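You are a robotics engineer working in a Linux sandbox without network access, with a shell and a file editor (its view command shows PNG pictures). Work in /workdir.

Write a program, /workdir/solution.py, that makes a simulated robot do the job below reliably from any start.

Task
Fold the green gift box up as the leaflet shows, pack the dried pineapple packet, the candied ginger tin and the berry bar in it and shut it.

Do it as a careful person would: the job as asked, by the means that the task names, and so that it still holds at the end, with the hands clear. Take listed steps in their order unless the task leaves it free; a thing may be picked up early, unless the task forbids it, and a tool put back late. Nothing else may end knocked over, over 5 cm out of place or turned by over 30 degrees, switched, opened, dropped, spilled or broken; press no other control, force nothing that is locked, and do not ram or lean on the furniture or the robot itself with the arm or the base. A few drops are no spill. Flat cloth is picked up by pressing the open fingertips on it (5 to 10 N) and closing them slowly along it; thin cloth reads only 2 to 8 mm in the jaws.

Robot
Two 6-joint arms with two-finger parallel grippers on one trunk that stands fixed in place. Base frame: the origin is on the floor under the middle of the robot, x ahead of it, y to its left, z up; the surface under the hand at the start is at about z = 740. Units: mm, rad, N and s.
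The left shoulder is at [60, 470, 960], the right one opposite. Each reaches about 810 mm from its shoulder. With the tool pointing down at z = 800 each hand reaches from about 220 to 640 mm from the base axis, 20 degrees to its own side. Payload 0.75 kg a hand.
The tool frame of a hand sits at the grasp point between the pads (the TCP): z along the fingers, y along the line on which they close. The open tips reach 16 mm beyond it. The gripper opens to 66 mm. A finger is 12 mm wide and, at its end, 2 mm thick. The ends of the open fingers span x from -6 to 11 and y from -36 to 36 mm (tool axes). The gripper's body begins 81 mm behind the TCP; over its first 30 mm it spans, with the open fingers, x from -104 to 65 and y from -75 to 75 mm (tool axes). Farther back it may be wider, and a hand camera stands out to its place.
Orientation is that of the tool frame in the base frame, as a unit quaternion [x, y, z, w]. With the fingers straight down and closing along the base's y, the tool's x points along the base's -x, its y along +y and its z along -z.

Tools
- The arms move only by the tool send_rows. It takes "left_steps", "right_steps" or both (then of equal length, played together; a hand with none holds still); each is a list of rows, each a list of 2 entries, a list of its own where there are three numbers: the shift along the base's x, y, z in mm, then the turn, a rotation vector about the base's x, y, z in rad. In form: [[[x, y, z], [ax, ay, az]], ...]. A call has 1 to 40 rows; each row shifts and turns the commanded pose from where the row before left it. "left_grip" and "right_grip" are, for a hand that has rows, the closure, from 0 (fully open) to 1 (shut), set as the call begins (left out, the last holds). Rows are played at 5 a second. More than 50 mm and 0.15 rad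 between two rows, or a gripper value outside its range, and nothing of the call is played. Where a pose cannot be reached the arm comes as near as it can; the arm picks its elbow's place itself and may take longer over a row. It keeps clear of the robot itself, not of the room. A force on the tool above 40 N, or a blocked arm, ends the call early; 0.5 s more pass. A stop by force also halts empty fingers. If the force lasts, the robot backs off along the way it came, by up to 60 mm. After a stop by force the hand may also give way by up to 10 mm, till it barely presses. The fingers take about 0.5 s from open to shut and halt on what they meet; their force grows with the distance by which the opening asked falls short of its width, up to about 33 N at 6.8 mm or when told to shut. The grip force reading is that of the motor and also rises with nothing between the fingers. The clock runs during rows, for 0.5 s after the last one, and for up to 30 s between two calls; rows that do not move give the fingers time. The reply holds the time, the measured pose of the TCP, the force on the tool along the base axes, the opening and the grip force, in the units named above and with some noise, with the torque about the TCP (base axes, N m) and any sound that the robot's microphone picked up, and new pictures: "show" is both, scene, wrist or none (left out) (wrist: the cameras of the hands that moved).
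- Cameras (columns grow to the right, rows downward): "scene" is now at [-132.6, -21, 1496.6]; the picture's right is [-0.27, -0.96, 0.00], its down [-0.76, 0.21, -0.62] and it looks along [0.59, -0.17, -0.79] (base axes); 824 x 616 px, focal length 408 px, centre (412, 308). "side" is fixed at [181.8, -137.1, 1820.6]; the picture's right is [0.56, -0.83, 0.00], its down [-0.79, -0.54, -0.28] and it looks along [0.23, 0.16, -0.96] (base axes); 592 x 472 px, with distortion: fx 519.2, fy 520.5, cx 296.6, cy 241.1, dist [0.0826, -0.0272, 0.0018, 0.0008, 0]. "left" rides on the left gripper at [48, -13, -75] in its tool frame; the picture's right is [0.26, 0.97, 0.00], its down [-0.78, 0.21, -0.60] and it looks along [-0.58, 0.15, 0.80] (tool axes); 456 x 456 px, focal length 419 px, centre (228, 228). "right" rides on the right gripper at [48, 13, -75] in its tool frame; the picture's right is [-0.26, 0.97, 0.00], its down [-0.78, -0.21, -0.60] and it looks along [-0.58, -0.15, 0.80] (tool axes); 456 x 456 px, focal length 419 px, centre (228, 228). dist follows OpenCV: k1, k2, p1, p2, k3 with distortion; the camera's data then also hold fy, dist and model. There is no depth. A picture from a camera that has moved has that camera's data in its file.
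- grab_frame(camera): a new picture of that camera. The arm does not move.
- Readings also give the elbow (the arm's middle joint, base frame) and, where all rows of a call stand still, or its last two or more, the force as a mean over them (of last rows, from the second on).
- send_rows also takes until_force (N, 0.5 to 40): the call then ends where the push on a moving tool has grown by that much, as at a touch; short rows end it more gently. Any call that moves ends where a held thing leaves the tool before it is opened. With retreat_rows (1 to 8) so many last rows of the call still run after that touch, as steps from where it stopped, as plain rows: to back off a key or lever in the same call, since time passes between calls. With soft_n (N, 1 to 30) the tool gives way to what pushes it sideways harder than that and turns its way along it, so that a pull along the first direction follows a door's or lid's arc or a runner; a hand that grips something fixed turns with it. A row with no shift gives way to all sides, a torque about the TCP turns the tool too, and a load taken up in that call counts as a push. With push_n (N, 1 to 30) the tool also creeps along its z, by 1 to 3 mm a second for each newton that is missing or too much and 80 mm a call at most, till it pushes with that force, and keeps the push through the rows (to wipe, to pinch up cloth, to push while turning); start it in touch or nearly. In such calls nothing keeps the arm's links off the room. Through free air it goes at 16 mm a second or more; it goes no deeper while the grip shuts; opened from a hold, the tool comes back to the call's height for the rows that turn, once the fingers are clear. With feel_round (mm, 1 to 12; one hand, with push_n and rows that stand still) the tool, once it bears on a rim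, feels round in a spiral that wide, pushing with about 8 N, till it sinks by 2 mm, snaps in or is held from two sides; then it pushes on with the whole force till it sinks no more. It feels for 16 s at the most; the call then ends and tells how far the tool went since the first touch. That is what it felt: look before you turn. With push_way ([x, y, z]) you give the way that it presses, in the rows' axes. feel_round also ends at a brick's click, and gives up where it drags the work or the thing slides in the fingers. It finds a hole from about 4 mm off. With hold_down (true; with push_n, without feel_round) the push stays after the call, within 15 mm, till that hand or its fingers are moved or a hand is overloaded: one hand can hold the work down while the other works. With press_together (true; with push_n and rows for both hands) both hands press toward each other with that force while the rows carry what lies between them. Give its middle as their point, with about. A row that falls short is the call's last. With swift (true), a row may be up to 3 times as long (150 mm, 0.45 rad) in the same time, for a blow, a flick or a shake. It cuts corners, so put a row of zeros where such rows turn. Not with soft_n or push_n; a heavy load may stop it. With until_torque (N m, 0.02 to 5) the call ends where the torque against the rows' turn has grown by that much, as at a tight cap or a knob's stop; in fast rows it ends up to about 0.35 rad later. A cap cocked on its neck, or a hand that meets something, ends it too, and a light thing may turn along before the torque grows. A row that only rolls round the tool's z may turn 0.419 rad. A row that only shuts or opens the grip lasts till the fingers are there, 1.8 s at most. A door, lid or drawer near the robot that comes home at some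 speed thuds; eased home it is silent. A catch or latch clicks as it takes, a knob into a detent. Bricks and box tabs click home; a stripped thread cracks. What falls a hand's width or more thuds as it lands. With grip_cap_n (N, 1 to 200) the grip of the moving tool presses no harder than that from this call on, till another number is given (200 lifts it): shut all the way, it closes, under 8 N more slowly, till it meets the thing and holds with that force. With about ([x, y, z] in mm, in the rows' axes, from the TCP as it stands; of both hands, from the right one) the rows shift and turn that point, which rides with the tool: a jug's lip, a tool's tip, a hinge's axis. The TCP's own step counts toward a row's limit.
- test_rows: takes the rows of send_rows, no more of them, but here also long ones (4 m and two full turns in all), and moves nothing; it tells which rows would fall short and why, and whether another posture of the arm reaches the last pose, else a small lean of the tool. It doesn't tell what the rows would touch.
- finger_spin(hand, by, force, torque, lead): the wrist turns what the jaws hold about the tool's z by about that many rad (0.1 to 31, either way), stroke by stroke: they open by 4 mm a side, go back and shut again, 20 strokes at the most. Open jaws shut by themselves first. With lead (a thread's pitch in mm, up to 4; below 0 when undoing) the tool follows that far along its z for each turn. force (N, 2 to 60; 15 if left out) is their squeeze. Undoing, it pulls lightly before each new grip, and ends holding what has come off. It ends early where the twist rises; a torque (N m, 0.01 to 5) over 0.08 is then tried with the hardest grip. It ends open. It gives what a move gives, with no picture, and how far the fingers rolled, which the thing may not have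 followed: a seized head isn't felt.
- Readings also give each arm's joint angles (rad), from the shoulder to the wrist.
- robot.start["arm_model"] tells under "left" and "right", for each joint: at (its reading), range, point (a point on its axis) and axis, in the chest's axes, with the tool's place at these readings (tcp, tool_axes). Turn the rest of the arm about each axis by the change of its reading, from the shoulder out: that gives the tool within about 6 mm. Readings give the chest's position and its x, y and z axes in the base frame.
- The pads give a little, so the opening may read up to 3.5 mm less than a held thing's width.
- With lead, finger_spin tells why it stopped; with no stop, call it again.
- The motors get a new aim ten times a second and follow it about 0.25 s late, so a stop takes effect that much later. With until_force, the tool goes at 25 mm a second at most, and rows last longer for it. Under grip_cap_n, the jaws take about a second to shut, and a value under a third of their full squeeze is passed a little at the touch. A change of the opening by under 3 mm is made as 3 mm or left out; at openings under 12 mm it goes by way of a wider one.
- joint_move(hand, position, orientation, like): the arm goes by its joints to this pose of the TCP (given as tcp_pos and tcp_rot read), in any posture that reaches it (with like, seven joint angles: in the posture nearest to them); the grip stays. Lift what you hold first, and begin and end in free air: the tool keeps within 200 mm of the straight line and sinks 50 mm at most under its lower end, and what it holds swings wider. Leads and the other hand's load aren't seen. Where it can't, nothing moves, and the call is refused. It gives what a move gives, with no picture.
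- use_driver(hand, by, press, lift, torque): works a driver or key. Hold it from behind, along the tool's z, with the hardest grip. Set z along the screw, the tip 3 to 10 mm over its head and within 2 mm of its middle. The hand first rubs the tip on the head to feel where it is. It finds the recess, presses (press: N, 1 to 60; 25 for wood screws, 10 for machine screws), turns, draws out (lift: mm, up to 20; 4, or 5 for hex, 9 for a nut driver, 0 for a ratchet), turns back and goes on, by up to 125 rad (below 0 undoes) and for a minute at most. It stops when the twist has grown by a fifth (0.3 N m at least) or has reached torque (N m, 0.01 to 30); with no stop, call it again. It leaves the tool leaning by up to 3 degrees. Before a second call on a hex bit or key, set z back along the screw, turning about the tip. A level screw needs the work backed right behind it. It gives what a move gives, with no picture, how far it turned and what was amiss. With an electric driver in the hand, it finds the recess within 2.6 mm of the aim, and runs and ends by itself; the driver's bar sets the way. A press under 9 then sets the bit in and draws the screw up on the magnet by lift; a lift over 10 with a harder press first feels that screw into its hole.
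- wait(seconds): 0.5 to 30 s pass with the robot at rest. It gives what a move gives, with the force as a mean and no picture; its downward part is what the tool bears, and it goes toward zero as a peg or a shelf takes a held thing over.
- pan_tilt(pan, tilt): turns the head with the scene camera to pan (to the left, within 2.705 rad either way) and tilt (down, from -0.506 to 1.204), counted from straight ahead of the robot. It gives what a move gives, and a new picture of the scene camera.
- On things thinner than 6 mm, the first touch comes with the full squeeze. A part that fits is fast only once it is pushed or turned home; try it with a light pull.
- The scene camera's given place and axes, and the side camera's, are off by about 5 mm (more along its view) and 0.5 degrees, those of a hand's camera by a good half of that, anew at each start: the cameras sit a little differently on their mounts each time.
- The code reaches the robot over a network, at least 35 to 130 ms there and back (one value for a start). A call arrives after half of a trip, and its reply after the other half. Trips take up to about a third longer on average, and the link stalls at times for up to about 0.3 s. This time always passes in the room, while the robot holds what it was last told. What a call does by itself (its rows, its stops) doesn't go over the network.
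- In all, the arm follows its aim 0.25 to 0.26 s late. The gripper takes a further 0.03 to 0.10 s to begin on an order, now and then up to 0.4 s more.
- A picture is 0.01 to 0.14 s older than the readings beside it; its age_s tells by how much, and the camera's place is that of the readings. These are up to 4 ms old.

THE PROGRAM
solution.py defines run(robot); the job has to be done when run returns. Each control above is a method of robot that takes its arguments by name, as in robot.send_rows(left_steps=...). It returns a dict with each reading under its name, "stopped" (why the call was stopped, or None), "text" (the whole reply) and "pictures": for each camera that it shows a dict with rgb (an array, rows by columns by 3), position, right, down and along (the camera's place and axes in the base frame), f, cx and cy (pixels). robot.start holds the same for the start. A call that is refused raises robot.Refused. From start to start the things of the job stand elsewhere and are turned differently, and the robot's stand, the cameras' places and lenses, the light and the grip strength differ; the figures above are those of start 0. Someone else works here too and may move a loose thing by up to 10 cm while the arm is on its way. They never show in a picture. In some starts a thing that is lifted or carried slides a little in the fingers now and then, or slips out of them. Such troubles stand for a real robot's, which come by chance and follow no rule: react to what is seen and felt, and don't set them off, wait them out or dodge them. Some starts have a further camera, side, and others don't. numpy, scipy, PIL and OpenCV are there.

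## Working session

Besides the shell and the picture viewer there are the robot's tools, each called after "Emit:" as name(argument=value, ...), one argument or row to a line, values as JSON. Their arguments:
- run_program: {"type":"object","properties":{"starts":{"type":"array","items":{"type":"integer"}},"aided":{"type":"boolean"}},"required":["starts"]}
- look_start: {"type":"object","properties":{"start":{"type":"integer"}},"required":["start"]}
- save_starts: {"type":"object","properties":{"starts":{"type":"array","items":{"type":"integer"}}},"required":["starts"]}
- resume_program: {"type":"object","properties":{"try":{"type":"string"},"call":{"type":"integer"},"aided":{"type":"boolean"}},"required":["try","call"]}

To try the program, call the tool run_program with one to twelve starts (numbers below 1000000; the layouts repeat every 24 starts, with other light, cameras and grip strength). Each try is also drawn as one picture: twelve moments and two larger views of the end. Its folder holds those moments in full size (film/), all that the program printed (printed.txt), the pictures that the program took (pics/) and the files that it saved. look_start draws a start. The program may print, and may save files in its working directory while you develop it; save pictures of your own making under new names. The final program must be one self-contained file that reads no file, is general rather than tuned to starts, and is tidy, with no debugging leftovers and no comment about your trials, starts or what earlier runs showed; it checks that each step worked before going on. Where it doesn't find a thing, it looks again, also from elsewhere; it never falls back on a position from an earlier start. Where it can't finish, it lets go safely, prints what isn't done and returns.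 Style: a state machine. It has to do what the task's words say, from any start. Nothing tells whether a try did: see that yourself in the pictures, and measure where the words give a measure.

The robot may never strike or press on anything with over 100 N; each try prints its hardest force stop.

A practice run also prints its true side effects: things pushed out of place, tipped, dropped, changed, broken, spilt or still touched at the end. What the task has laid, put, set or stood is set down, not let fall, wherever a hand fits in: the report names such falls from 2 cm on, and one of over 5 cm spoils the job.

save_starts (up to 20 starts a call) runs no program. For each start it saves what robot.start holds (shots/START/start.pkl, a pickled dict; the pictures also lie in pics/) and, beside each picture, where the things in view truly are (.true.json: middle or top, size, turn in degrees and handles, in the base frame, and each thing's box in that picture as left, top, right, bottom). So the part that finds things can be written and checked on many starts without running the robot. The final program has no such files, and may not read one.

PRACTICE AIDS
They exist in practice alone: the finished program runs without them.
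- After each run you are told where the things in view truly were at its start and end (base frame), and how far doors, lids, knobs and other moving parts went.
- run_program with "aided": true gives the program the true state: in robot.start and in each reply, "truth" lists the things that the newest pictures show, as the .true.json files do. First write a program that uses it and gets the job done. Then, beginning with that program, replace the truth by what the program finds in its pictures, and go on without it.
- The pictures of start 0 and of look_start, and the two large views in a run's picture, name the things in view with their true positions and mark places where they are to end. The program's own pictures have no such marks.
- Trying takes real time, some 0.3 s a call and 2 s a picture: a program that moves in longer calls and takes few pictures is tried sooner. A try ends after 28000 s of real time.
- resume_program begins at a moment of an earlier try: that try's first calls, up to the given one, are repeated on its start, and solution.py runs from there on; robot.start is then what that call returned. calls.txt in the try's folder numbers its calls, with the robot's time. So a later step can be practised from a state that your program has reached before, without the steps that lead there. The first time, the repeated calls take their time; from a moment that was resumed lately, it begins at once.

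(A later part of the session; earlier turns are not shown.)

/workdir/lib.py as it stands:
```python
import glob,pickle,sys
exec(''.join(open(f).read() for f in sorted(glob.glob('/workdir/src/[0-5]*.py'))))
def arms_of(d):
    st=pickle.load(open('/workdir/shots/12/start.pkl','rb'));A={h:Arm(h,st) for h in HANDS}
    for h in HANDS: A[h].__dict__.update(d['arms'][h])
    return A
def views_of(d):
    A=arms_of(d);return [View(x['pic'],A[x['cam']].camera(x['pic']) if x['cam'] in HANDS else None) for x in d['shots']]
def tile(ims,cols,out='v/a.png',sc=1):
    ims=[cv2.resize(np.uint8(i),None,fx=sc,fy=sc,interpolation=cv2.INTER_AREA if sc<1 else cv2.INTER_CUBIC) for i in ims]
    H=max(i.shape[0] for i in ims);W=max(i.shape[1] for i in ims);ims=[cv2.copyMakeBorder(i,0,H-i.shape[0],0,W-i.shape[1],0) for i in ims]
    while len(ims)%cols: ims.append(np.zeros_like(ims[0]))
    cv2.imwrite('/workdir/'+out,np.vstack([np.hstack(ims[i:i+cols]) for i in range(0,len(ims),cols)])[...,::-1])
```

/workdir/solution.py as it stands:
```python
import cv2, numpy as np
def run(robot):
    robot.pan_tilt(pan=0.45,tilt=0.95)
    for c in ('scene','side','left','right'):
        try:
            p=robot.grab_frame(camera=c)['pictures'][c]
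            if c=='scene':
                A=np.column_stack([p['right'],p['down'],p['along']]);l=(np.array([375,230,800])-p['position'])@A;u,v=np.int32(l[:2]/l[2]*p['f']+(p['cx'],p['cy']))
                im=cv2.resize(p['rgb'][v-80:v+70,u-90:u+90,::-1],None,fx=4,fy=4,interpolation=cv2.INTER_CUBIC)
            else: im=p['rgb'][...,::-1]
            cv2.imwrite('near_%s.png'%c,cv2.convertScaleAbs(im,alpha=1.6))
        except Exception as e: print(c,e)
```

```bash
cd /workdir && cat src/90_exp.py src/00_dev.py off.py mk.sh ed.py fin.py; cat src/42_look.py
```

```text
# ---- experiment helpers
import traceback, os
CREASES = [name for name in PANELS if name != "floor"]
TRUE={'front wall':'front','back wall':'back','lid':'lid','tuck flap':'tuck'}
SHORT={'front':'F','back':'B','lid':'Lid','tuck':'Tk'}
for s_ in HANDS:
    for a_,b_,c_ in (('front ear','front ear','FE'),('back ear','back ear','BE'),('outer wall','outer','O'),('wall top','top','T'),('inner wall','inner','I'),('lid wing','wing','W')):
        TRUE[s_+' '+a_]=s_+' '+b_;SHORT[s_+' '+b_]=s_[0]+c_
def angle_text(A,m=1.5): return ' '.join('%s=%.0f'%(SHORT[n],A[n]) for n in CREASES if abs(A.get(n,0))>m)
def truth_text(r):
    T=r.get('truth',[])
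    return ' '.join(['~%d,%d,%d/%d/%d'%(*t['centre'],t['yaw'],t['tilt']) for t in T if t['name']=='green gift box']+[angle_text({TRUE[t['name'][15:]]:t['now'] for t in T if t['name'].startswith('green gift box') and 'now' in t})])
def good_name(n): return next((g for g,k in ((PACKET,'pineapple'),(TIN,'ginger'),(BAR,'berry')) if k in n),None)
class Spy:
    def __init__(s,robot): s.robot=robot; s.start=robot.start; s.Refused=robot.Refused; s.n=0; s.last=robot.start; s.keys=set(robot.start)|{'left_mean force','right_mean force'}; s.true={t['name']:t for t in robot.start.get('truth',[])}; s.job=None
    def __getattr__(s,name):
        f=getattr(s.robot,name)
        def call(**k):
            r=f(**k); s.last=r; s.n+=1
            for t in r.get('truth',[]): s.true[t['name']]=t
            for line in r['text'].split('\n'):
                if line.split(':')[0] not in s.keys and 'joints allow' not in line and 'stops so far' not in line and name!='grab_frame': trace('   TEXT',s.n,line[:160])
            if name=='send_rows' and s.job is not None:
                j=s.job
                for h in HANDS:
                    if h+'_steps' in k:
                        a=j.arms[h];a.read(r);B=(lambda p:np.round(j.box.local(p)+(0,0,CARD/2),1)) if j.box is not None else np.round
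                        print(s.n,[f.name for f in traceback.extract_stack()[:-1] if f.name not in('send','play','stroke','go','call','wrapped','run','exp','<module>')][-3:],h[0],B(a.tip(a.goal)),'is',B(a.tip()),'gap',a.gap,'F',np.round(rz(-j.box.place[2])@a.force) if j.box is not None else '',truth_text(r),file=j.detail,flush=True)
            return r
        return call
STEPS='scoop_wing raise_wing crease_front raise_back raise_front shift_by_front fold_ear crease_side fold_side press_side shift_by_wall pack reseat raise_lid fold_wing fold_tuck shut_lid press_lid drag_blank make_room fetch drag_good free_hands calibrate_arm'.split()
def logged(n):
    def wrapped(s,*a,**k):
        if n!='make_room': trace('STEP',n,*[x for x in a if isinstance(x,str)],'call',s.robot.n)
        s.step=n+' '+' '.join(x for x in a if isinstance(x,str));s.stale=True
        try: return getattr(super(Lab,s),n)(*a,**k)
        except Failed as e:
            trace('FAILED',e,[f.name for f in traceback.extract_tb(e.__traceback__)][1:]);s.fails+=1
            if s.fails>s.max_fails: raise KeyboardInterrupt
            raise
        except Exception as e:
            trace('BUG',repr(e),[(f.name,f.lineno) for f in traceback.extract_tb(e.__traceback__)]);raise KeyboardInterrupt
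    return wrapped
class Lab(Job):
    max_fails=3;until=None;use_truth=True
    def __init__(s,robot):
        _OUT[0]=open('out.txt','w');s.detail=open('detail.txt','w'); super().__init__(Spy(robot)); s.robot.job=s; s.shots=[];s.pics={}; s.gauge=None; s.step='';s.stale=True;s.fails=0;s.k=0
    def play(s,goals,gaps=None,*a,**k):
        if s.box is not None:
            for h,g in goals.items():
                o=s.arms[OTHER[h]];A=s.arms[h];gap=(gaps or {}).get(h,A.gap);os_=o.surface();th=s.things()
                w={'hands':min(min(A.clearance(q,gap,os_)) for q in g[::2]),'fixed':min(A.headroom(q) for q in g),'things':min(A.clearance(q,gap,th)[0] for q in g[::2])}
                w={n:round(x) for n,x in w.items() if x<5}
                if w: trace('   NEAR',s.robot.n+1,h,w)
        super().play(goals,gaps,*a,**k)
    def true_place(s):
        t=s.robot.true['green gift box'];return vec(t['centre'][0],t['centre'][1],t['yaw']*DEG)
    def true_box(s):
        return Box(s.true_place()+s.gauge,{TRUE[n[15:]]:t['now'] for n,t in s.robot.true.items() if n.startswith('green gift box') and 'now' in t})
    def true_goods(s):
        return {good_name(n):np.r_[np.array(t['centre'][:2])+s.gauge[:2],t['centre'][2],t.get('yaw',0),t.get('tilt',0)] for n,t in s.robot.true.items() if good_name(n) and 'centre' in t}
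    def see_blank(s):
        v=super().see_blank()
        if 'green gift box' in s.robot.true:
            s.gauge=s.box.place-s.true_place();s.gauge[2]=wrap(s.gauge[2]);trace('blank',s.box.place[:2],round(s.box.place[2]/DEG,1),'gauge',s.gauge[:2],round(s.gauge[2]/DEG,1))
        return v
    def align(s):
        """align"""
        if s.box is not None and s.bench is not None: s.keep()
        return super().align()
    def see_good(s,name):
        name=super().see_good(name);p=s.goods[name];trace('  good',name,p[:2],round(p[2]/DEG),'true',s.true_goods().get(KIND[name]) if s.gauge is not None else '');return name
    def record(s,kind,pics,guess,before):
        (lambda d:pickle.dump(d,open('shot_%d.pkl'%s.robot.n,'wb')))(dict(kind=kind,step=s.step,n=s.robot.n,pics={c:pics[c] for c in ('scene',LEFT,RIGHT) if c in pics},true=dict(s.robot.true),gauge=s.gauge,guess=(guess.place,guess.angles),before=(before.place,before.angles),locked=set(s.locked),fit=(s.box.place,s.box.angles),arms={h:dict(a.__dict__) for h,a in s.arms.items()},goods=dict(s.goods),packed=dict(s.packed)))
    def look(s):
        if s.reply is s.seen_after: return s.box.angles
        guess,before=s.box,s.seen_box;s.pics={}
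        try: super().look()
        finally: s.record('look',s.pics,guess,before);s.pics={}
        extra=''
        if 'truth' in s.robot.last:
            t=s.true_box();A=lambda b:{n:b.angles[n]+b.angles[PANELS[n][0]] if 'inner' in n else b.angles[n] for n in CREASES if 'top' not in n}
            big={n:A(s.box)[n]-A(t)[n] for n in A(t)};d=s.box.place-t.place
            if np.hypot(*d[:2])>2.5 or abs(wrap(d[2]))>1.5*DEG or max(map(abs,big.values()))>5: extra='ERR %.1f %.1f %.1f '%(*d[:2],wrap(d[2])/DEG)+angle_text(big,4)
        trace('LOOK',s.box.place[:2].round(),round(s.box.place[2]/DEG),angle_text(s.box.angles,4),extra,*['%s:%s'%(g[:3],np.round(np.r_[to_local(p[:2],s.box.place),p[2:]])) for g,p in s.true_goods().items() if g in map(KIND.get,s.packed)])
        s.keep()
        if s.until and s.until(s): raise KeyboardInterrupt
        return s.box.angles
    def scene(s):
        v=super().scene();s.pics['scene']=v.picture;return v
    def hand_view(s,name,picture=None):
        v=super().hand_view(name,picture);s.pics.setdefault(name,v.picture);return v
    def keep(s):
        d={k:v for k,v in s.__dict__.items() if k in('goods','packed','gauge','locked','clicks','unsure','gains')}
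        pickle.dump(dict(d=d,arms={h:dict(a.__dict__) for h,a in s.arms.items()},box=(s.box.place,s.box.angles),n=s.robot.n,true=s.robot.true),open('state_%d.pkl'%s.robot.n,'wb'))
        if not os.path.exists('bench.pkl'): pickle.dump(s.bench.__dict__,open('bench.pkl','wb'));trace('holder',s.bench.find_holder(),'true',[t['centre'] for n,t in s.robot.true.items() if 'basil' in n])
    def load(s,run,n):
        d=pickle.load(open('/workdir/runs/%s/state_%d.pkl'%(run,n),'rb'));s.gains={c:np.ones(3) for c in ('scene',)+HANDS};s.__dict__.update(d['d']);s.box=s.seen_box=Box(*d['box']);s.seen_scene=s.scene();s.seen_after=s.reply;s.robot.n=d['n'];s.robot.true=d['true'];s.stale=False
        s.bench=Bench.__new__(Bench);s.bench.__dict__.update(pickle.load(open('/workdir/runs/%s/bench.pkl'%run,'rb')))
        for h in HANDS: s.arms[h].__dict__.update(d['arms'][h])
    def run_from(s,state):
        s.survey=state;s.run()
    def snap(s,tag,cams=('scene',)):
        for c in cams:
            p=s.robot.grab_frame(camera=c)['pictures'][c];im=p['rgb'][...,::-1]
            if c in('scene','side'):
                u,v=np.int32(View(p).project(s.box.point(0,30,30)));im=cv2.copyMakeBorder(im,200,200,200,200,0)[v+200-114:v+200+114,u+200-114:u+200+114];im=cv2.resize(im,None,fx=2,fy=2,interpolation=cv2.INTER_CUBIC)
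            cv2.imwrite('s%02d_%s.png'%(s.k,tag),cv2.convertScaleAbs(im,alpha=1.35));s.k+=1
for n_ in STEPS: setattr(Lab,n_,logged(n_))
def run(robot):
    if 'left' not in robot.start.get('pictures',{}) or 'right' not in robot.start['pictures']:
        st=pickle.load(open('/workdir/shots/12/start.pkl','rb'));robot.start.update({k:v for k,v in st.items() if k not in robot.start or k=='pictures'})
    s=Lab(robot);t0=time.time()
    try: exp(s)
    except (Exception,KeyboardInterrupt):
        e=sys.exc_info();trace('ABORT',repr(e[1])[:200],[(f.name,f.lineno) for f in traceback.extract_tb(e[2])][1:] if e[0] is not KeyboardInterrupt else '')
    trace('END calls',s.robot.n,'real',round(time.time()-t0),'cpu',round(time.process_time()),'MB',__import__('resource').getrusage(0).ru_maxrss//1024)

import pickle, sys, time, json
import numpy as np
np.set_printoptions(precision=2,suppress=True,linewidth=200)
_OUT=[None]
def trace(*a):
    if _OUT[0] is None: print(*a)
    else: print(*[round(float(x),2) if isinstance(x,(float,np.floating)) else x for x in a],file=_OUT[0],flush=True)
# offline Lab from a saved state
import sys,os,pickle,time
_a=sys.argv;sys.argv=['x'];exec(open('/workdir/dry.py').read().split('find_good=lambda')[0]);sys.argv=_a
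def offline(run,n):
    s=Dry(Fake());_OUT[0]=None;s.load(run,n);return s
def benchmap(s,extra=None):
    b=s.bench;im=np.full((400,760,3),255,np.uint8)
    P=lambda p:np.int32(np.column_stack([(560-p[:,1])*.62,(780-p[:,0])*.62]))
    for (u,v),z in zip(P(b.points),b.points[:,2]): cv2.circle(im,(u,v),2,[int(max(0,220-(z-740)*1.5))]*3,-1)
    for n in PANELS: cv2.polylines(im,[P(s.box.outline(n))],True,(0,150,0))
    for n,c in ((PACKET,(220,180,0)),(TIN,(255,100,0)),(BAR,(200,0,100))):
        if n in s.goods: cv2.fillPoly(im,[P(to_table(SHAPE[n],s.goods[n]))],c)
    if extra is not None:
        for u,v in P(extra): cv2.circle(im,(u,v),1,(0,0,255),-1)
    cv2.line(im,P(vec(b.near_edge,500)[None])[0],P(vec(b.near_edge,-500)[None])[0],(0,0,0));return im
import json
def load_pic(path):
    d=json.load(open(path[:-4]+'.json'));d['rgb']=cv2.imread(path)[...,::-1].copy();return d
def survey_views(run):
    n=min(int(f.split('_')[-1][:-4]) for f in glob.glob('/workdir/runs/%s/state_*'%run));s=offline(run,n);V=[]
    for f in sorted(glob.glob('/workdir/runs/%s/pics/*.png'%run)):
        k,c=os.path.basename(f)[:-4].split('_')
        if 0<int(k)<=n+12 and c!='side':
            p=load_pic(f);V.append(View(p,None if c=='scene' else s.arms[c].camera(p),s.gains[c]))
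    return s,V
#!/bin/bash
cd /workdir; cat src/[0-5]*.py src/90_exp.py - > solution.py; python3 -m py_compile solution.py
def sub(f,a,b,n=1):
    import glob
    f=glob.glob('/workdir/src/'+f+'*')[0] if '/' not in f else f
    s=open(f).read(); assert a in s,(f,a); open(f,'w').write(s.replace(a,b,n))
def redef(f,name,text):
    """replace a method or function by name"""
    import glob,re
    f=glob.glob('/workdir/src/'+f+'*')[0];L=open(f).read().split('\n')
    i=next(k for k,l in enumerate(L) if re.match(r'\s*def %s\('%name,l));ind=len(L[i])-len(L[i].lstrip())
    j=next((k for k in range(i+1,len(L)) if L[k].strip() and len(L[k])-len(L[k].lstrip())<=ind),len(L))
    while not L[j-1].strip(): j-=1
    new=text.strip('\n').split('\n') if text.strip() else []
    if not new and j<len(L) and not L[j].strip(): j+=1
    open(f,'w').write('\n'.join(L[:i]+new+L[j:]))
import glob,re
HEAD='''"""Folds the green gift box, packs the pineapple packet, the ginger tin and the berry bar in it, and shuts it.

The job is a state machine (class Job):

    survey -> align -> front_and_back -> ears -> sides -> fill -> lid -> finish

The box is modelled as hinged panels. Before each step a state fits that model to the pictures of the head and hand
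cameras and picks the next step from the angles it measures, so a step that did not work is done again. The arms are
calibrated on the flat blank, because their readings are some millimetres and degrees off. Card springs back, so each
crease is bent well past square and held there for a moment.

Units: mm, N and s; rad, but degrees for creases and for the lean of a hand.
"""
'''
TAIL='''

def run(robot):
    Job(robot).run()
'''
body=''.join(open(f).read() for f in sorted(glob.glob('/workdir/src/[1-5]*.py')))
body=body.replace('''        for name in poses:
            trace("drag", name, self.arms[name].tip() - self.now(name)[0], self.arms[name].force)
''','')
body='\n'.join(l for l in body.split('\n') if not l.strip().startswith('trace('))
body=re.sub(r'\n+(# -{20,})',r'\n\n\n\1',body)
body=re.sub(r'\n{4,}','\n\n\n',body).rstrip('\n')+'\n'
open('/workdir/solution.py','w').write(HEAD+body+TAIL)


# ---------------------------------------------------------------- looking

GOOD_SCORE = 0.53


class Observer(Planner):
    """Calibrates the arms and keeps track of the box and the goods."""

    def __init__(self, robot):
        super().__init__(robot)
        self.gains = {}  # of each camera's colours
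        self.locked = set()  # the side walls whose tabs are home
        self.seen_box = self.seen_scene = self.seen_after = None  # at the last look: box, scene, the reply before it

    def scene(self):
        return View(self.robot.grab_frame(camera="scene")["pictures"]["scene"], gains=self.gains["scene"])

    def hand_view(self, name, picture=None):
        picture = picture or self.robot.grab_frame(camera=name)["pictures"][name]
        return View(picture, self.arms[name].camera(picture), self.gains[name])

    def turn_head(self, x, y):
        self.note(self.robot.pan_tilt(pan=float(np.arctan2(y, x + 150)), tilt=float(np.arctan2(750, np.hypot(x + 140, y)))))
        return self.reply["pictures"]["scene"]

    def view_from(self, name, target, eyes):
        """Take a hand's camera to the first of the eye points that it can reach, and look at the target."""
        arm, points = self.arms[name], self.obstacles(name)
        at, axes = arm.camera_in_tool()
        for eye in eyes:
            turns = [tool_frame(target - eye, (1, 0.01, 0)) @ rz(roll * DEG) @ axes.T for roll in range(0, 360, 15)]
            goals = [q for q in (arm.solve(eye - R @ at, R, 0.1) for R in turns) if q is not None]
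            for q in sorted(goals, key=lambda q: np.linalg.norm((q - self.parked(name)) / JOINT_STEP)):
                if self.room(name, q, OPEN, points) > 30:
                    self.travel(name, q, OPEN, rest=2, show="wrist")
                    return self.hand_view(name, self.reply["pictures"][name])
        raise Failed(f"the {name} camera finds no place from which to see {np.round(target)}")

    def view_from_above(self, name, spot, turn=0.0):
        """A steep view of a spot on the table; turn shifts the eye round it."""
        target = np.r_[spot[:2], TABLE + 20]
        home = rz(turn) @ unit((SHOULDER[name] - target) * (1, 1, 0))
        return self.view_from(name, target, [target + UP * height + rz(aside) @ home * back for back in (40, 110, 190, 280)
                                             for height in (290, 370) for aside in (0, 0.7, -0.7)])

    def map_bench(self, views):
        """Add views to the map of what stands on the table."""
        for view in views:
            self.bench.add(view)
        self.bench.update()

    def telling_poses(self, name, seed):
        """Joint angles from which pictures of the flat blank tell most about an arm's errors."""
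        arm, points, rng = self.arms[name], self.obstacles(name), np.random.default_rng(seed)
        at, axes = arm.camera_in_tool()
        options = []
        for _ in range(12000):
            R = rot(np.r_[rng.normal(0, 0.35, 2) - (0.25 * arm.side, 0), 0]) @ rz(rng.uniform(-1.6, 1.6)) @ DOWN
            target = self.box.point(rng.uniform(-90, 90), rng.uniform(-30, 100))
            p = target - (R @ axes)[:, 2] * rng.uniform(210, 560) - R @ at
            q = arm.solve(p, R, 0.12) if (R @ axes)[2, 2] < -0.55 and 230 < p[0] < 540 and p[2] > TABLE + 110 else None
            if q is not None and abs(q[3]) < 1.4 and abs(q[5]) < 2.4 and self.room(name, q, OPEN, points) > 55:
                options.append((q, information(arm, q, target)))
            if len(options) == 250:
                break
        known, chosen = np.eye(len(arm.error)), []
        while options and len(chosen) < 8:
            q, gain = options.pop(int(np.argmax([np.linalg.slogdet(known + gain)[1] for _, gain in options])))
            known, chosen = known + gain, chosen + [q]
        return chosen

    def calibrate_arm(self, name):
        """Calibrate an arm on the flat blank. Gives the views that were taken meanwhile."""
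        arm = self.arms[name]
        for seed in range(3):
            poses, pictures, scenes = self.telling_poses(name, seed), [], []
            while poses:
                q = poses.pop(int(np.argmin([abs((q - arm.goal) / JOINT_STEP).max() for q in poses])))
                self.travel(name, q, OPEN, margin=45, rest=2, show="wrist")
                pictures.append(self.reply["pictures"][name])
                scenes += [self.scene()] if len(poses) in (1, 4) else []
            self.park(name)
            before = self.box.place
            self.see_blank()
            self.gains[name] = colour_gains(pictures)
            unmoved = np.linalg.norm(self.box.point(0, 200) - Box(before).point(0, 200)) < 2
            if unmoved and calibrate(arm, [self.hand_view(name, picture) for picture in pictures], before):
                return itertools.chain(scenes, (self.hand_view(name, picture) for picture in pictures))
        raise Failed(f"the {name} arm's pictures do not agree")

    def see_blank(self):
        """Find the flat blank with the scene camera. Gives the view."""
        for aside in (0, 120, -120):
            picture = self.turn_head(430, -50 + aside)
            gains = colour_gains([picture])
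            view = View(picture, gains=gains)
            place = find_blank(view)
            if place is not None:
                self.box = self.seen_box = Box(place)
                self.gains["scene"], self.seen_scene = gains, view
                return view
        raise Failed("the flat box is nowhere to be seen")

    def hand_sight(self, name, view):
        p, R = self.arms[name].pose()
        finger = FINGER_SURFACE[:56] + (0, self.arms[name].gap / 2, 0)
        return Sight(view, [p + finger * (1, side, 1) @ R.T for side in (1, -1)])

    def look(self):
        """Measure the box from the head and from both hands, nearer by if need be. Gives the angles of its creases."""
        if self.reply is self.seen_after:
            return self.box.angles
        self.park(*HANDS)
        for name in HANDS:
            self.travel(name, self.parked(name), OPEN, rest=3)
        scene = self.scene()
        sights = [Sight(scene)] + [self.hand_sight(name, self.hand_view(name)) for name in HANDS]
        fixed = {f"{name} {part}": 90 for name in self.locked for part in ("top", "inner", "front ear", "back ear")}
        guesses = [self.box.bent(fixed), self.seen_box.bent(fixed)]
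        for shift, turn, nearer in ((84, 24, ()), (264, 176, ()), (84, 48, HANDS)):
            for name in nearer:
                sights.append(self.hand_sight(name, self.view_from_above(name, guesses[0].place)))
                self.park(name)
            box = BoxFinder(sights, guesses, fixed).find(shift, turn)
            agreement = [sight.agreement(Shape(box)) for sight in sights]
            trace("  agreement", np.array(agreement))
            if np.median(agreement) > 0.78:
                self.box = self.seen_box = box.bent({"floor": 0})
                self.seen_scene, self.seen_after = scene, self.reply
                return self.box.angles
            guesses = [guess.moved(box.place) for guess in guesses] if turn > 90 else guesses
        raise Failed("the box cannot be made out")

    def confirm_box(self):
        """Make sure that the box has not been moved since the last look: card and table have not changed places."""
        views = self.scene(), self.seen_scene
        if min(cv2.erode(a.card_mask() & b.wood_mask(), np.ones((5, 5))).sum() for a, b in (views, views[::-1])) > 25:
            raise Failed("the box has been moved")

    def match_on_table(self, view, name, middle, radius):
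        """Score, name and place of one of the goods in a view. One that has been handled may have fallen on its side."""
        matches = []
        for lying in (KIND[name], TIPPED[KIND[name]]) if name in self.unsure or name not in GOODS else [name]:
            score, place = find_good(view, lying, middle, radius)
            matches.append((score - 0.2 * (self.bench.room([place])[0] < 0) - 0.04 * (lying not in GOODS), lying, place))
        return max(matches, key=lambda match: match[0])

    def see_good(self, name):
        """Find one of the goods on the table from close by: where it was last, else where it may be, else anywhere.

        Gives the name that it has as it now lies."""
        self.park(RIGHT)
        for spot in self.spots_for(name):
            try:
                score, lying, place = self.match_on_table(self.view_from_above(LEFT, spot), name, spot, 150)
                if score > GOOD_SCORE - 0.1 and np.linalg.norm(place[:2] - spot[:2]) > 40:
                    score, lying, place = self.match_on_table(self.view_from_above(LEFT, place), name, place, 30)
            except Failed:
                continue
            if score > GOOD_SCORE:
                self.goods.pop(name, None)
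                self.unsure.discard(name)
                self.goods[lying] = place
                return lying
        raise Failed(f"the {name} is nowhere to be seen")

    def find_unsure(self):
        for name in sorted(self.unsure):
            self.see_good(name)

    def spots_for(self, name):
        if name in self.goods:
            yield self.goods[name]
        self.park(LEFT)
        yield self.match_on_table(self.scene(), name, (450, 50), 330)[2]
        for x, y in itertools.product((320, 520), (100, 280, -80)):
            yield vec(x, y)
```

```bash
cd /workdir && cp /tmp/solution_101.py solution.py && cat moved.py sum.py dry.py | head -150; for r in 102_start5038 102_start3071 102_start3018 102_start5032; do echo $r; grep -n -A3 "fold_side left" runs/$r/out.txt | cut -c1-200; done; ls runs | tail -30
```

```text
import sys,glob,pickle,re
for D in sorted(glob.glob('/workdir/runs/%s*'%sys.argv[1])):
    last={}
    for f in sorted(glob.glob(D+'/state_*.pkl'),key=lambda f:int(f.split('_')[-1][:-4])):
        src=open(f,'rb');T=pickle.load(src)['true']
        for n,t in T.items():
            if 'centre' in t and not any(k in n for k in('gift box','pineapple','ginger','berry','lamp post')):
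                v=(tuple(t['centre']),t.get('yaw'),t.get('tilt'))
                if n in last and last[n]!=v: print(D.split('/')[-1],f.split('_')[-1],n,last[n],v)
                last[n]=v
# summary of runs: python3 sum.py prefix
import sys,glob,re,collections
for D in sorted(glob.glob('/workdir/runs/%s*'%sys.argv[1]),key=lambda d:int(d.split('start')[1])):
    try: L=open(D+'/out.txt').read().split('\n')
    except: print(D,'no out');continue
    st=[' '.join(l.split()[1:-2]) for l in L if l.startswith('STEP')];c=collections.Counter(st)
    rep={k:v for k,v in c.items() if (v>1 and k not in('drag_blank',) and not k.startswith('calib')) or k.startswith(('press_','reseat','fetch','drag_good','free'))}
    k=int(D.split('start')[1]);P=open(D+'/printed.txt').read().strip().split('\n')
    print('==',D.split('/')[-1],'L%d'%(k%24),'drags',c['drag_blank'],'parks',sum(l.startswith('park') for l in L),rep,L[-2],'|',P[-1][:8])
    for l,n in collections.Counter(l.split(': ',1)[-1][:110] for l in P if l.startswith('Trouble')).items(): print('     ',n,l)
    for l in L:
        if l.startswith('BUG') or l.startswith('ABORT') and 'Keyb' not in l: print('     ',l[:300])
# kinematic dry run over layouts: python3 dry.py [-v] k...
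import sys,os,pickle,time
exec(open('/workdir/lib.py').read());exec(open('/workdir/src/90_exp.py').read());os.makedirs('/tmp/dry',exist_ok=True);os.chdir('/tmp/dry')
LAY=pickle.load(open('/workdir/layouts.pkl','rb'))
class Fake:
    start=pickle.load(open('/workdir/shots/12/start.pkl','rb'));Refused=KeyError
    def wait(s,**k): return s.start
class Dry(Lab):
    max_fails=0
    def send(s,commands,gaps=None,*a,**k):
        for h in commands: s.arms[h].q=s.arms[h].goal;s.arms[h].command=commands[h][-1]
        for h,g in (gaps or {}).items(): s.arms[h].gap=g if g else (5.6 if 'hold_wall' in [f.name for f in traceback.extract_stack()] else 1)
        s.robot.n+=1
    def note(s,r): return r
    def synchronise(s,h): pass
    def see_blank(s): pass
    def see_good(s,n): s.unsure.discard(n);return n
    def see_packed(s):
        for n in list(s.unsure):
            p=s.goods[n];l=np.r_[to_local(p[:2],s.box.place),p[2]-s.box.place[2]]
            if abs(l[:2]).max()<70: s.packed[n]=l;s.goods.pop(n);s.unsure.discard(n)
    def calibrate_arm(s,h): pass
    def check_held(s): pass
    def hand_view(s,*a): return None
    def map_bench(s,v): pass
    def confirm_box(s): pass
    def view_from_above(s,*a): pass
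    def scene(s): pass
    def grasp_seen(s,n,g): return g
    def press_side(s,h): super().press_side(h);s.clicks+=1
    def look(s): s.park(*HANDS);return s.box.angles
    def fold_side(s,h): super().fold_side(h)
    def raise_front(s): super().raise_front();s.box=s.box.bent({'front':88})
find_good=lambda v,n,p,r:(1,p)
find_again=find_good
def cached(k):
    f='/tmp/dry/lay_%s.pkl'%k
    if not os.path.exists(f): o,V=survey_views(k);B=Bench(V[0],o.box.place,o.goods);[B.add(v) for v in V[1:]];B.update();pickle.dump((B.__dict__,o.box.place,o.goods),open(f,'wb'))
    return pickle.load(open(f,'rb'))
for k in [int(a) if a.isdigit() and len(a)<3 else a for a in sys.argv[1:] if a[0]!='-']:
    if isinstance(k,str): exec(open('/workdir/off.py').read().split('sys.argv=_a')[1]);c=cached(k);LAY=dict(enumerate(LAY)) if isinstance(LAY,list) else LAY;k=100+int(k.split('start')[1]);LAY[k]=c
    s=Dry(Fake());_OUT[0]=open('log%d.txt'%k,'w');t0=time.time()
    s.bench=Bench.__new__(Bench);s.bench.__dict__.update(LAY[k][0]);s.box=Box(LAY[k][1]);s.goods=dict(LAY[k][2])
    for h in HANDS: s.arms[h].q=s.arms[h].goal=s.parked(h)
    try: s.run_from(s.align)
    except KeyboardInterrupt: pass
    L=open('log%d.txt'%k).read().split('\n')
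    if '-v' in sys.argv: print('\n'.join(L))
    else: print(k,'calls',s.robot.n,'t',round(time.time()-t0),' '.join(l.split()[1][:4] for l in L if l.split()[1:2] and l.split()[1] in('drag_blank','make_room','fetch','drag_good')),'|',*[l for l in L if 'FAILED' in l],'NEAR',sum('NEAR' in l for l in L),flush=True)
    if '-m' in sys.argv: pickle.dump(dict(box=(s.box.place,s.box.angles),goods=s.goods,packed=s.packed,q={h:a.goal for h,a in s.arms.items()}),open('end%d.pkl'%k,'wb'))
102_start5038
104:STEP fold_side left call 409
105-  take right 5.4
106-   NEAR 418 left {'things': 0}
107-   NEAR 419 left {'things': 0}
102_start3071
103:STEP fold_side left call 411
104-  take right 5.5
105-   NEAR 419 left {'things': 0}
106-   NEAR 420 left {'things': 0}
102_start3018
107:STEP fold_side left call 411
108-  take right 5.4
109-   NEAR 418 left {'things': 2}
110-   TEXT 431 stopped in row 3 (left hand): the held thing left the tool; the commanded pose is now the measured one
102_start5032
113:STEP fold_side left call 425
114-  take right 5.5
115-   NEAR 431 left {'things': 0}
116-   NEAR 432 left {'things': 0}
094_start115
094_start117
094_start119
099_start119
100_start106
101_start5016
101_start5017
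101_start5018
101_start5019
101_start5020
101_start5021
101_start5022
101_start5023
101_start5024
101_start5025
101_start5026
101_start5027
102_start3018
102_start3036
102_start3037
102_start3071
102_start5030
102_start5031
102_start5032
102_start5033
102_start5035
102_start5036
102_start5037
102_start5038
103_start5038
```

```bash
cd /workdir && cat src/32_things.py src/46_align.py
```

```text
# ---------------------------------------------------------------- the goods and the bench

def rectangle(width, low, high):
    return np.array([(width / 2, low), (width / 2, high), (-width / 2, high), (-width / 2, low)])


def circle(diameter):
    return diameter / 2 * np.array([rz(a)[:2, 0] for a in np.arange(24) * np.pi / 12])


GOODS = PACKET, TIN, BAR = "pineapple packet", "ginger tin", "berry bar"
TIPPED = {name: name + " on its side" for name in GOODS}  # what they are called after a fall that leaves them so
KIND = {lying: name for name in GOODS for lying in (name, TIPPED[name])}
SIZE = {PACKET: vec(36, 74, 26), TIN: vec(44, 44, 26), BAR: vec(30, 76, 20)}
SIZE |= {TIPPED[name]: SIZE[name][::-1] for name in GOODS}
SHAPE = {name: circle(44) if name == TIN else rectangle(size[0], -size[1] / 2, size[1] / 2) for name, size in SIZE.items()}
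SIDE_COLOUR = {PACKET: (130, 100, 15), TIN: (110, 78, 48), BAR: (120, 28, 28)}
TOP_PATCHES = {
    PACKET: [(SHAPE[PACKET], (205, 170, 35)), (rectangle(36, 17, 37), (60, 130, 70))],
    TIN: [(SHAPE[TIN], (200, 190, 180)), (circle(38), (200, 70, 35)), (circle(22), (205, 110, 75))],
    BAR: [(SHAPE[BAR], (215, 200, 170)), (rectangle(28, -30, 30), (175, 40, 50)), (rectangle(8, -26, 26), (195, 115, 110))],
    TIPPED[PACKET]: [(SHAPE[TIPPED[PACKET]], (205, 170, 35))],
    TIPPED[TIN]: [(rectangle(26, -17, 17), (125, 118, 110)), (rectangle(26, -6, 6), (175, 168, 158))],
    TIPPED[BAR]: [(SHAPE[TIPPED[BAR]], (175, 40, 50))]}


def hues(rgb):
    """Colour features that light of another strength or cast only shifts."""
    level = np.log(np.float32(rgb) + 20)
    return np.stack([level[..., 0] - level[..., 1], level[..., 1] - level[..., 2], 0.7 * level[..., 1]], -1)


def draw_good(name, yaw, foot, ground, glare, scale, half):
    """One of the goods as a map of its top's level shows it; foot is where its bottom then seems to be."""
    drawing = np.full((4 * half + 2, 4 * half + 2, 3), ground, np.uint8)
    layers = [(SHAPE[name], vec(*SIDE_COLOUR[KIND[name]]), foot * depth) for depth in (1, 0.66, 0.33)]
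    layers += [(shape, colour + glare * (235 - vec(*colour)), (0, 0)) for shape, colour in TOP_PATCHES[name]]
    for shape, colour, shift in layers:
        corners = to_table(shape, np.r_[shift, yaw]) * 2 / scale + 2 * half + 0.5
        cv2.fillPoly(drawing, [np.int32(np.round(corners * 16))],
                     (colour * (ground.max() / 160) ** 0.7).tolist(), cv2.LINE_AA, 4)
    return cv2.GaussianBlur(cv2.resize(drawing, (2 * half + 1,) * 2, interpolation=cv2.INTER_AREA), (0, 0), 0.8)


def match_good(view, name, middle, radius, scale, yaws, base, border=None):
    """Best score and place (x, y, yaw) of one of the goods, lying flat within the radius of the middle.

    With a border, only so much of its surroundings counts."""
    height = SIZE[name][2]
    half, reach = int((SIZE[name][1] / 2 + 10) / scale), int((radius + SIZE[name][1] / 2 + 10) / scale)
    top = view.from_above(view.image, middle - reach * scale, (2 * reach + 1,) * 2, scale, base + height)
    seen = (top.max(2) > 60) | (np.ptp(top, axis=2) > 20)
    best = 0.0, np.r_[middle, 0]
    if seen.mean() < 0.05:
        return best
    ground = np.median(top[seen], axis=0)
    top[~seen] = ground
    noise = np.random.default_rng(0).normal(0, 0.04, top.shape).astype(np.float32)
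    features, foot = hues(top) + noise, (view.at[:2] - middle) * height / (view.at[2] - base)
    grid = np.dstack(np.meshgrid(*[np.arange(-half, half + 1) * scale] * 2))
    for yaw in [0.0] if name == TIN else yaws:
        mask = border and np.uint8(outside(SHAPE[name], to_local(grid, vec(0, 0, yaw))) < border)
        for glare in (0, 0.35):
            drawing = hues(draw_good(name, yaw, foot, ground, glare, scale, half))
            _, score, _, where = cv2.minMaxLoc(cv2.matchTemplate(features, drawing, cv2.TM_CCOEFF_NORMED, mask=mask))
            if score > best[0]:
                best = score, np.r_[middle + (np.array(where) + half - reach) * scale, yaw]
    return best


def find_good(view, name, middle, radius, base=TABLE):
    """Search for one of the goods, first coarsely, then finely. Gives the score and the place."""
    _, place = match_good(view, name, np.array(middle[:2], float), radius, 2.5, np.arange(0, 360, 15) * DEG, base)
    _, place = match_good(view, name, place[:2], 20, 2.0, np.arange(0, 360, 10) * DEG, base)
    return match_good(view, name, place[:2], 5, 0.8, place[2] + np.arange(-9, 10, 1.5) * DEG, base)


def find_again(view, name, place, radius, base=TABLE):
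    """Search for one of the goods near a place, turned much as it is there, and maybe close beside other things."""
    _, place = match_good(view, name, place[:2], radius, 2.0, place[2] + np.arange(-20, 21, 10) * DEG, base)
    return match_good(view, name, place[:2], 5, 0.8, place[2] + np.arange(-9, 10, 1.5) * DEG, base, 6)


def good_surface(name, place, base=TABLE):
    outline = to_table(along_polygon(SHAPE[name], 5)[0], place)
    rings = [(outline, z) for z in np.linspace(0, SIZE[name][2], 4)] + [((outline + place[:2]) / 2, SIZE[name][2])]
    return np.vstack([np.column_stack([ring, np.full(len(ring), base + z)]) for ring, z in rings])


# The wooden parts holder with its steel posts, which mirror the table: blocks counted from its purple marker.
HOLDER_BLOCKS = np.array([[(-115, -50, 0), (85, 50, 24)], [(45, -50, 0), (85, 50, 36)], [(-102, -12, 0), (2, 12, 58)],
                          [(59, -34, 0), (73, -20, 180)], [(59, 20, 0), (73, 34, 180)]], float)


class Bench:
    """The heights of what stands on the table, carved out of views of the bare wood and of the flat blank."""

    CELL, CORNER, CELLS = 6.0, vec(170, -660), (100, 205)
    LEVELS = np.arange(4, 90, 8.0)

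    def __init__(self, scene, blank, goods):
        self.blank, self.goods = blank, dict(goods)  # the places in which they were first found
        self.cells = np.dstack(np.meshgrid(*(self.CORNER[k] + self.CELL * np.arange(self.CELLS[k]) for k in (0, 1))))
        profile = np.log(np.median(self.mapped(scene, scene.image[..., 0], 0)[40:180], axis=0) + 10)
        self.near_edge = self.cells[0, 1 + np.argmax(profile[2:40] - profile[:38]), 0]
        self.solid = np.array([self.cells[..., 0] > self.near_edge + 2 * self.CELL] * len(self.LEVELS))
        self.red = self.shades = 0  # how much of the float's red, and of the markers' colours, was seen in each place
        self.add(scene)
        self.update()

    def mapped(self, view, image, z):
        return view.from_above(image, self.CORNER, self.CELLS, self.CELL, TABLE + z)

    def add(self, view):
        """Take in what another view shows; it counts from the next update on."""
        bare = view.bare_mask(self.blank)
        for level, z in zip(self.solid, self.LEVELS):
            level &= self.mapped(view, bare, z) < 128
        steep = np.linalg.norm(self.cells - view.at[:2], axis=2) < 1.3 * (view.at[2] - TABLE)
        self.red += steep * self.mapped(view, np.float32(view.greenness < -0.36), 12)
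        red, green, blue = np.moveaxis(view.image / (view.image.sum(2, keepdims=True) + 30), 2, 0)
        shades = np.dstack([np.minimum(red, blue) - green - 0.01, green - red, np.minimum(green - 2.2 * blue, green - 0.7 * red)])
        self.shades += (view.from_above(shades.clip(0, 0.06), self.CORNER, 3 * np.array(self.CELLS), 2, TABLE + 46)
                        * np.kron(steep, np.ones((3, 3), bool))[..., None])

    def update(self):
        """Work out the heights. The red float's stem is too thin to be carved, so all of the float counts as tall."""
        x, y = np.moveaxis(self.cells, 2, 0)
        from_goods = np.min([x + 999] + [outside(SHAPE[name], to_local(self.cells, place))
                                         for name, place in self.goods.items()], axis=0)
        solid = self.solid & (from_goods > 14)
        solid[3:] &= np.cumprod(solid[3:], axis=0) > 0
        height = cv2.morphologyEx((solid * (self.LEVELS[:, None, None] + 6)).max(0), cv2.MORPH_OPEN, np.ones((3, 3)))
        red = cv2.dilate(np.uint8(self.red > 1.5), np.ones((3, 3))) > 0
        height[(height > 0) & (from_goods > 36) & red] = self.LEVELS[-1] + 6
        holder = self.find_holder()
        for low, high in HOLDER_BLOCKS if holder is not None else []:
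            local = to_local(self.cells, holder)
            inside = ((local > low[:2] - 3) & (local < high[:2] + 3)).all(2)
            height[inside] = np.maximum(height[inside], high[2])
        self.free = self.CELL * (cv2.distanceTransform(np.uint8(height == 0), cv2.DIST_L2, 5) - 0.5)
        lowest = cv2.erode(height, np.ones((3, 3)))
        sparse = np.indices(x.shape).sum(0) % 2 == 0
        self.points = np.vstack([
            np.column_stack([x[shown], y[shown], TABLE + np.minimum(z, height[shown])])
            for z in np.arange(10, 210, 12) for shown in [(height > z - 12) & (height > 0) & (lowest <= z) & sparse]])

    def find_holder(self):
        """Place of the holder's purple marker, with x pointing away from its green and yellow ones; or None."""
        purple, green, yellow = np.moveaxis(cv2.GaussianBlur(self.shades, (0, 0), 3), 2, 0)
        v, u = np.unravel_index(np.argsort(purple, axis=None)[-1500:], purple.shape)
        spots, yaws = np.column_stack([u, v])[:, None], np.arange(0, 360, 2) * DEG
        back = -np.column_stack([np.cos(yaws), np.sin(yaws)])
        row = sample(purple, spots) ** 2 * sample(green, spots + 25 * back).clip(0, 0.12) * sample(yellow, spots + 50 * back)
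        spot, yaw = np.unravel_index(np.argmax(row), row.shape)
        return np.r_[self.CORNER + 2 * spots[spot, 0], yaws[yaw]] if row.max() ** 0.25 > 0.006 else None

    def room(self, points):
        """How far points of the table's top lie from the nearest thing on it."""
        return sample(self.free, (np.asarray(points)[..., :2] - self.CORNER) / self.CELL)


# ---------------------------------------------------------------- bringing the blank to the work place

MIDDLE = vec(0, 50)  # of the flat blank, in the box's frame
BLANK_POINTS = Box((0, 0, 0)).surface()[:, :2]
FACING = -90 * DEG   # the yaw at which the box's front faces the robot


def with_middle(x, y, yaw):
    """The place at which the blank has its middle at (x, y)."""
    return np.r_[vec(x, y) - rz(yaw)[:2, :2] @ MIDDLE, yaw]


def between(a, b):
    """Places from one to another, each given as the blank's middle and its yaw."""
    count = 2 + int(max(np.linalg.norm((b - a)[:2]) / 9, abs(b - a)[2] / 0.06))
    return [with_middle(*(a + (b - a) * t)) for t in np.linspace(0, 1, count)]


class Aligner(Packer):
    """Clears the work place and drags the flat blank there."""

    def stage(self, name):
        """Where the box is to stand for a stage of the work, so that both arms reach it."""
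        shift = np.mean([arm.error[6:8] for arm in self.arms.values()], axis=0)
        if name == "flat":
            return np.r_[max(390 + shift[0], self.bench.near_edge + 92), -85 + shift[1], FACING]
        if name == "walls":
            for y in range(-20, -46, -5):
                place = np.r_[shift + (378, y), FACING]
                if self.bench.room(to_table(rectangle(378, -46, 46), place)).min() > 25:
                    break
            return place
        return np.r_[shift + (388, 4), -150 * DEG] if name == "fill" else np.r_[shift + (364, 28), FACING]

    def route(self):
        """Legs, each a list of places, on which the blank meets the fewest things on its way to the work place."""
        goal = self.stage("flat")
        start = np.r_[to_table(MIDDLE, self.box.place), self.box.place[2]]
        end = np.r_[to_table(MIDDLE, goal), start[2] + wrap(goal[2] - start[2])]
        best, needed, crowded = (np.inf, None), self.keep_clear([goal, self.box.place]), self.in_the_way(self.keep_clear([goal]))
        for x, y in [start[:2], end[:2]] + list(itertools.product(range(385, 480, 15), range(-200, -70, 20))):
            first, second = vec(x, y, start[2]), vec(x, y, end[2])
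            for keys in ([start, first, end], [start, first, second, end]) if y > -215 else []:
                legs = [between(a, b) for a, b in zip(keys, keys[1:]) if abs((b - a) / (6, 6, 2 * DEG)).max() > 1]
                legs = legs or [between(start, end)]
                rims = np.array([to_table(RIM[::24], place) for leg in legs for place in leg])
                room = np.minimum(self.bench.room(rims), rims[..., 0] - 170).min(1)
                cost = 1.5 * np.maximum(20 - room, 0).sum() + 40 * len(legs) + 2 * len(rims)
                for name, place in self.goods.items():
                    cost += 12 * np.clip(22 - outside(SHAPE[name], to_local(rims, place)).min(), 0, 22)
                if crowded:  # spare the table on the left, where goods will be put aside
                    passed = np.unique(rims[rims[..., 1] > -20] // 12, axis=0) * 12 + 6
                    cost += 3 * (needed.query(passed)[0] > 8).sum()
                if cost < best[0]:
                    best = cost, legs
        return best[1]

    def keep_clear(self, places):
        """The table's points that the blank passes over, and those that the half-folded box will need."""
        upright = Box(self.stage("walls"), {"front": 90, "back": 85, "lid": -85})
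        low = upright.surface()
        low = [low[low[:, 2] < TABLE + 30, :2], to_table(0.87 * PANEL_POINTS["floor"], self.stage("fill"))]
        return cKDTree(np.vstack(low + [to_table(BLANK_POINTS, place) for place in places[::2] + places[-1:]]))

    def make_room(self, places):
        """Put one of the goods that lie in the blank's way aside. Tells whether there was any to be moved."""
        clear, blocked = self.keep_clear(places), False
        for name in sorted(self.in_the_way(clear), key=lambda name: not self.free_grasps(name, self.goods[name])):
            name = self.see_good(name)
            grasps = self.free_grasps(name, self.goods[name])
            if not grasps:
                self.fetch(name)
                return True
            squarely = bool(clear.query(self.goods[name][:2])[0] < 11)
            found = self.find_parking(name, grasps, clear, squarely)
            if found:
                trace("park", name, self.goods[name], found[1])
                self.pick(name, found[0])
                self.set_down(name, *found)
                return True
            blocked |= squarely
        if blocked:
            raise Failed("there is no room to put the goods aside")
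        return False

    def in_the_way(self, clear):
        return [name for name, place in self.goods.items() if clear.query(good_surface(name, place)[:, :2])[0].min() < 7]

    def drag_blank(self, leg):
        """Drag the blank along as much of a leg as the hands can follow; only both hands can turn it."""
        turning = abs(leg[-1][2] - leg[0][2]) > 1.5 * DEG
        core = BLANK_POINTS[(RIM_TREE.query(BLANK_POINTS)[0] > 16) & (self.box.surface()[:, 2] < TABLE + 4)]
        for count in sorted({min(len(leg), n) for n in (20 if turning else 30, 13, 8, 4)}, reverse=True):
            places, poses, hands = leg[:count], {}, np.zeros((0, 3))
            tracks = np.array([to_table(core, place) for place in places])
            points = np.vstack([self.things()] + [self.box.moved(place).raised() for place in places[::3]])
            offset = to_local(tracks[count // 2], np.r_[to_table(MIDDLE, places[count // 2]), 0])
            for name in HANDS if turning else [RIGHT]:
                paths = []
                for wish in ((-20, 135), (-50, 100)) if name == LEFT else ((0, -110 * turning), (-50, -70)):
                    distance = np.linalg.norm(offset - wish, axis=1) + 1000 * (tracks[..., 0].min(0) < self.bench.near_edge + 15)
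                    paths.append([np.r_[point, TABLE + CARD] for point in tracks[:, np.argmin(distance)]])
                poses[name] = self.pressing_poses(name, paths, points, hands)
                if poses[name] is None:
                    break
                hands = self.swept(name, poses[name], 0)
            else:
                self.drag(poses, 10)
                self.box = self.box.moved(places[-1])
                return self.park(*poses)
        raise Failed("the hands cannot drag the flat box")
```

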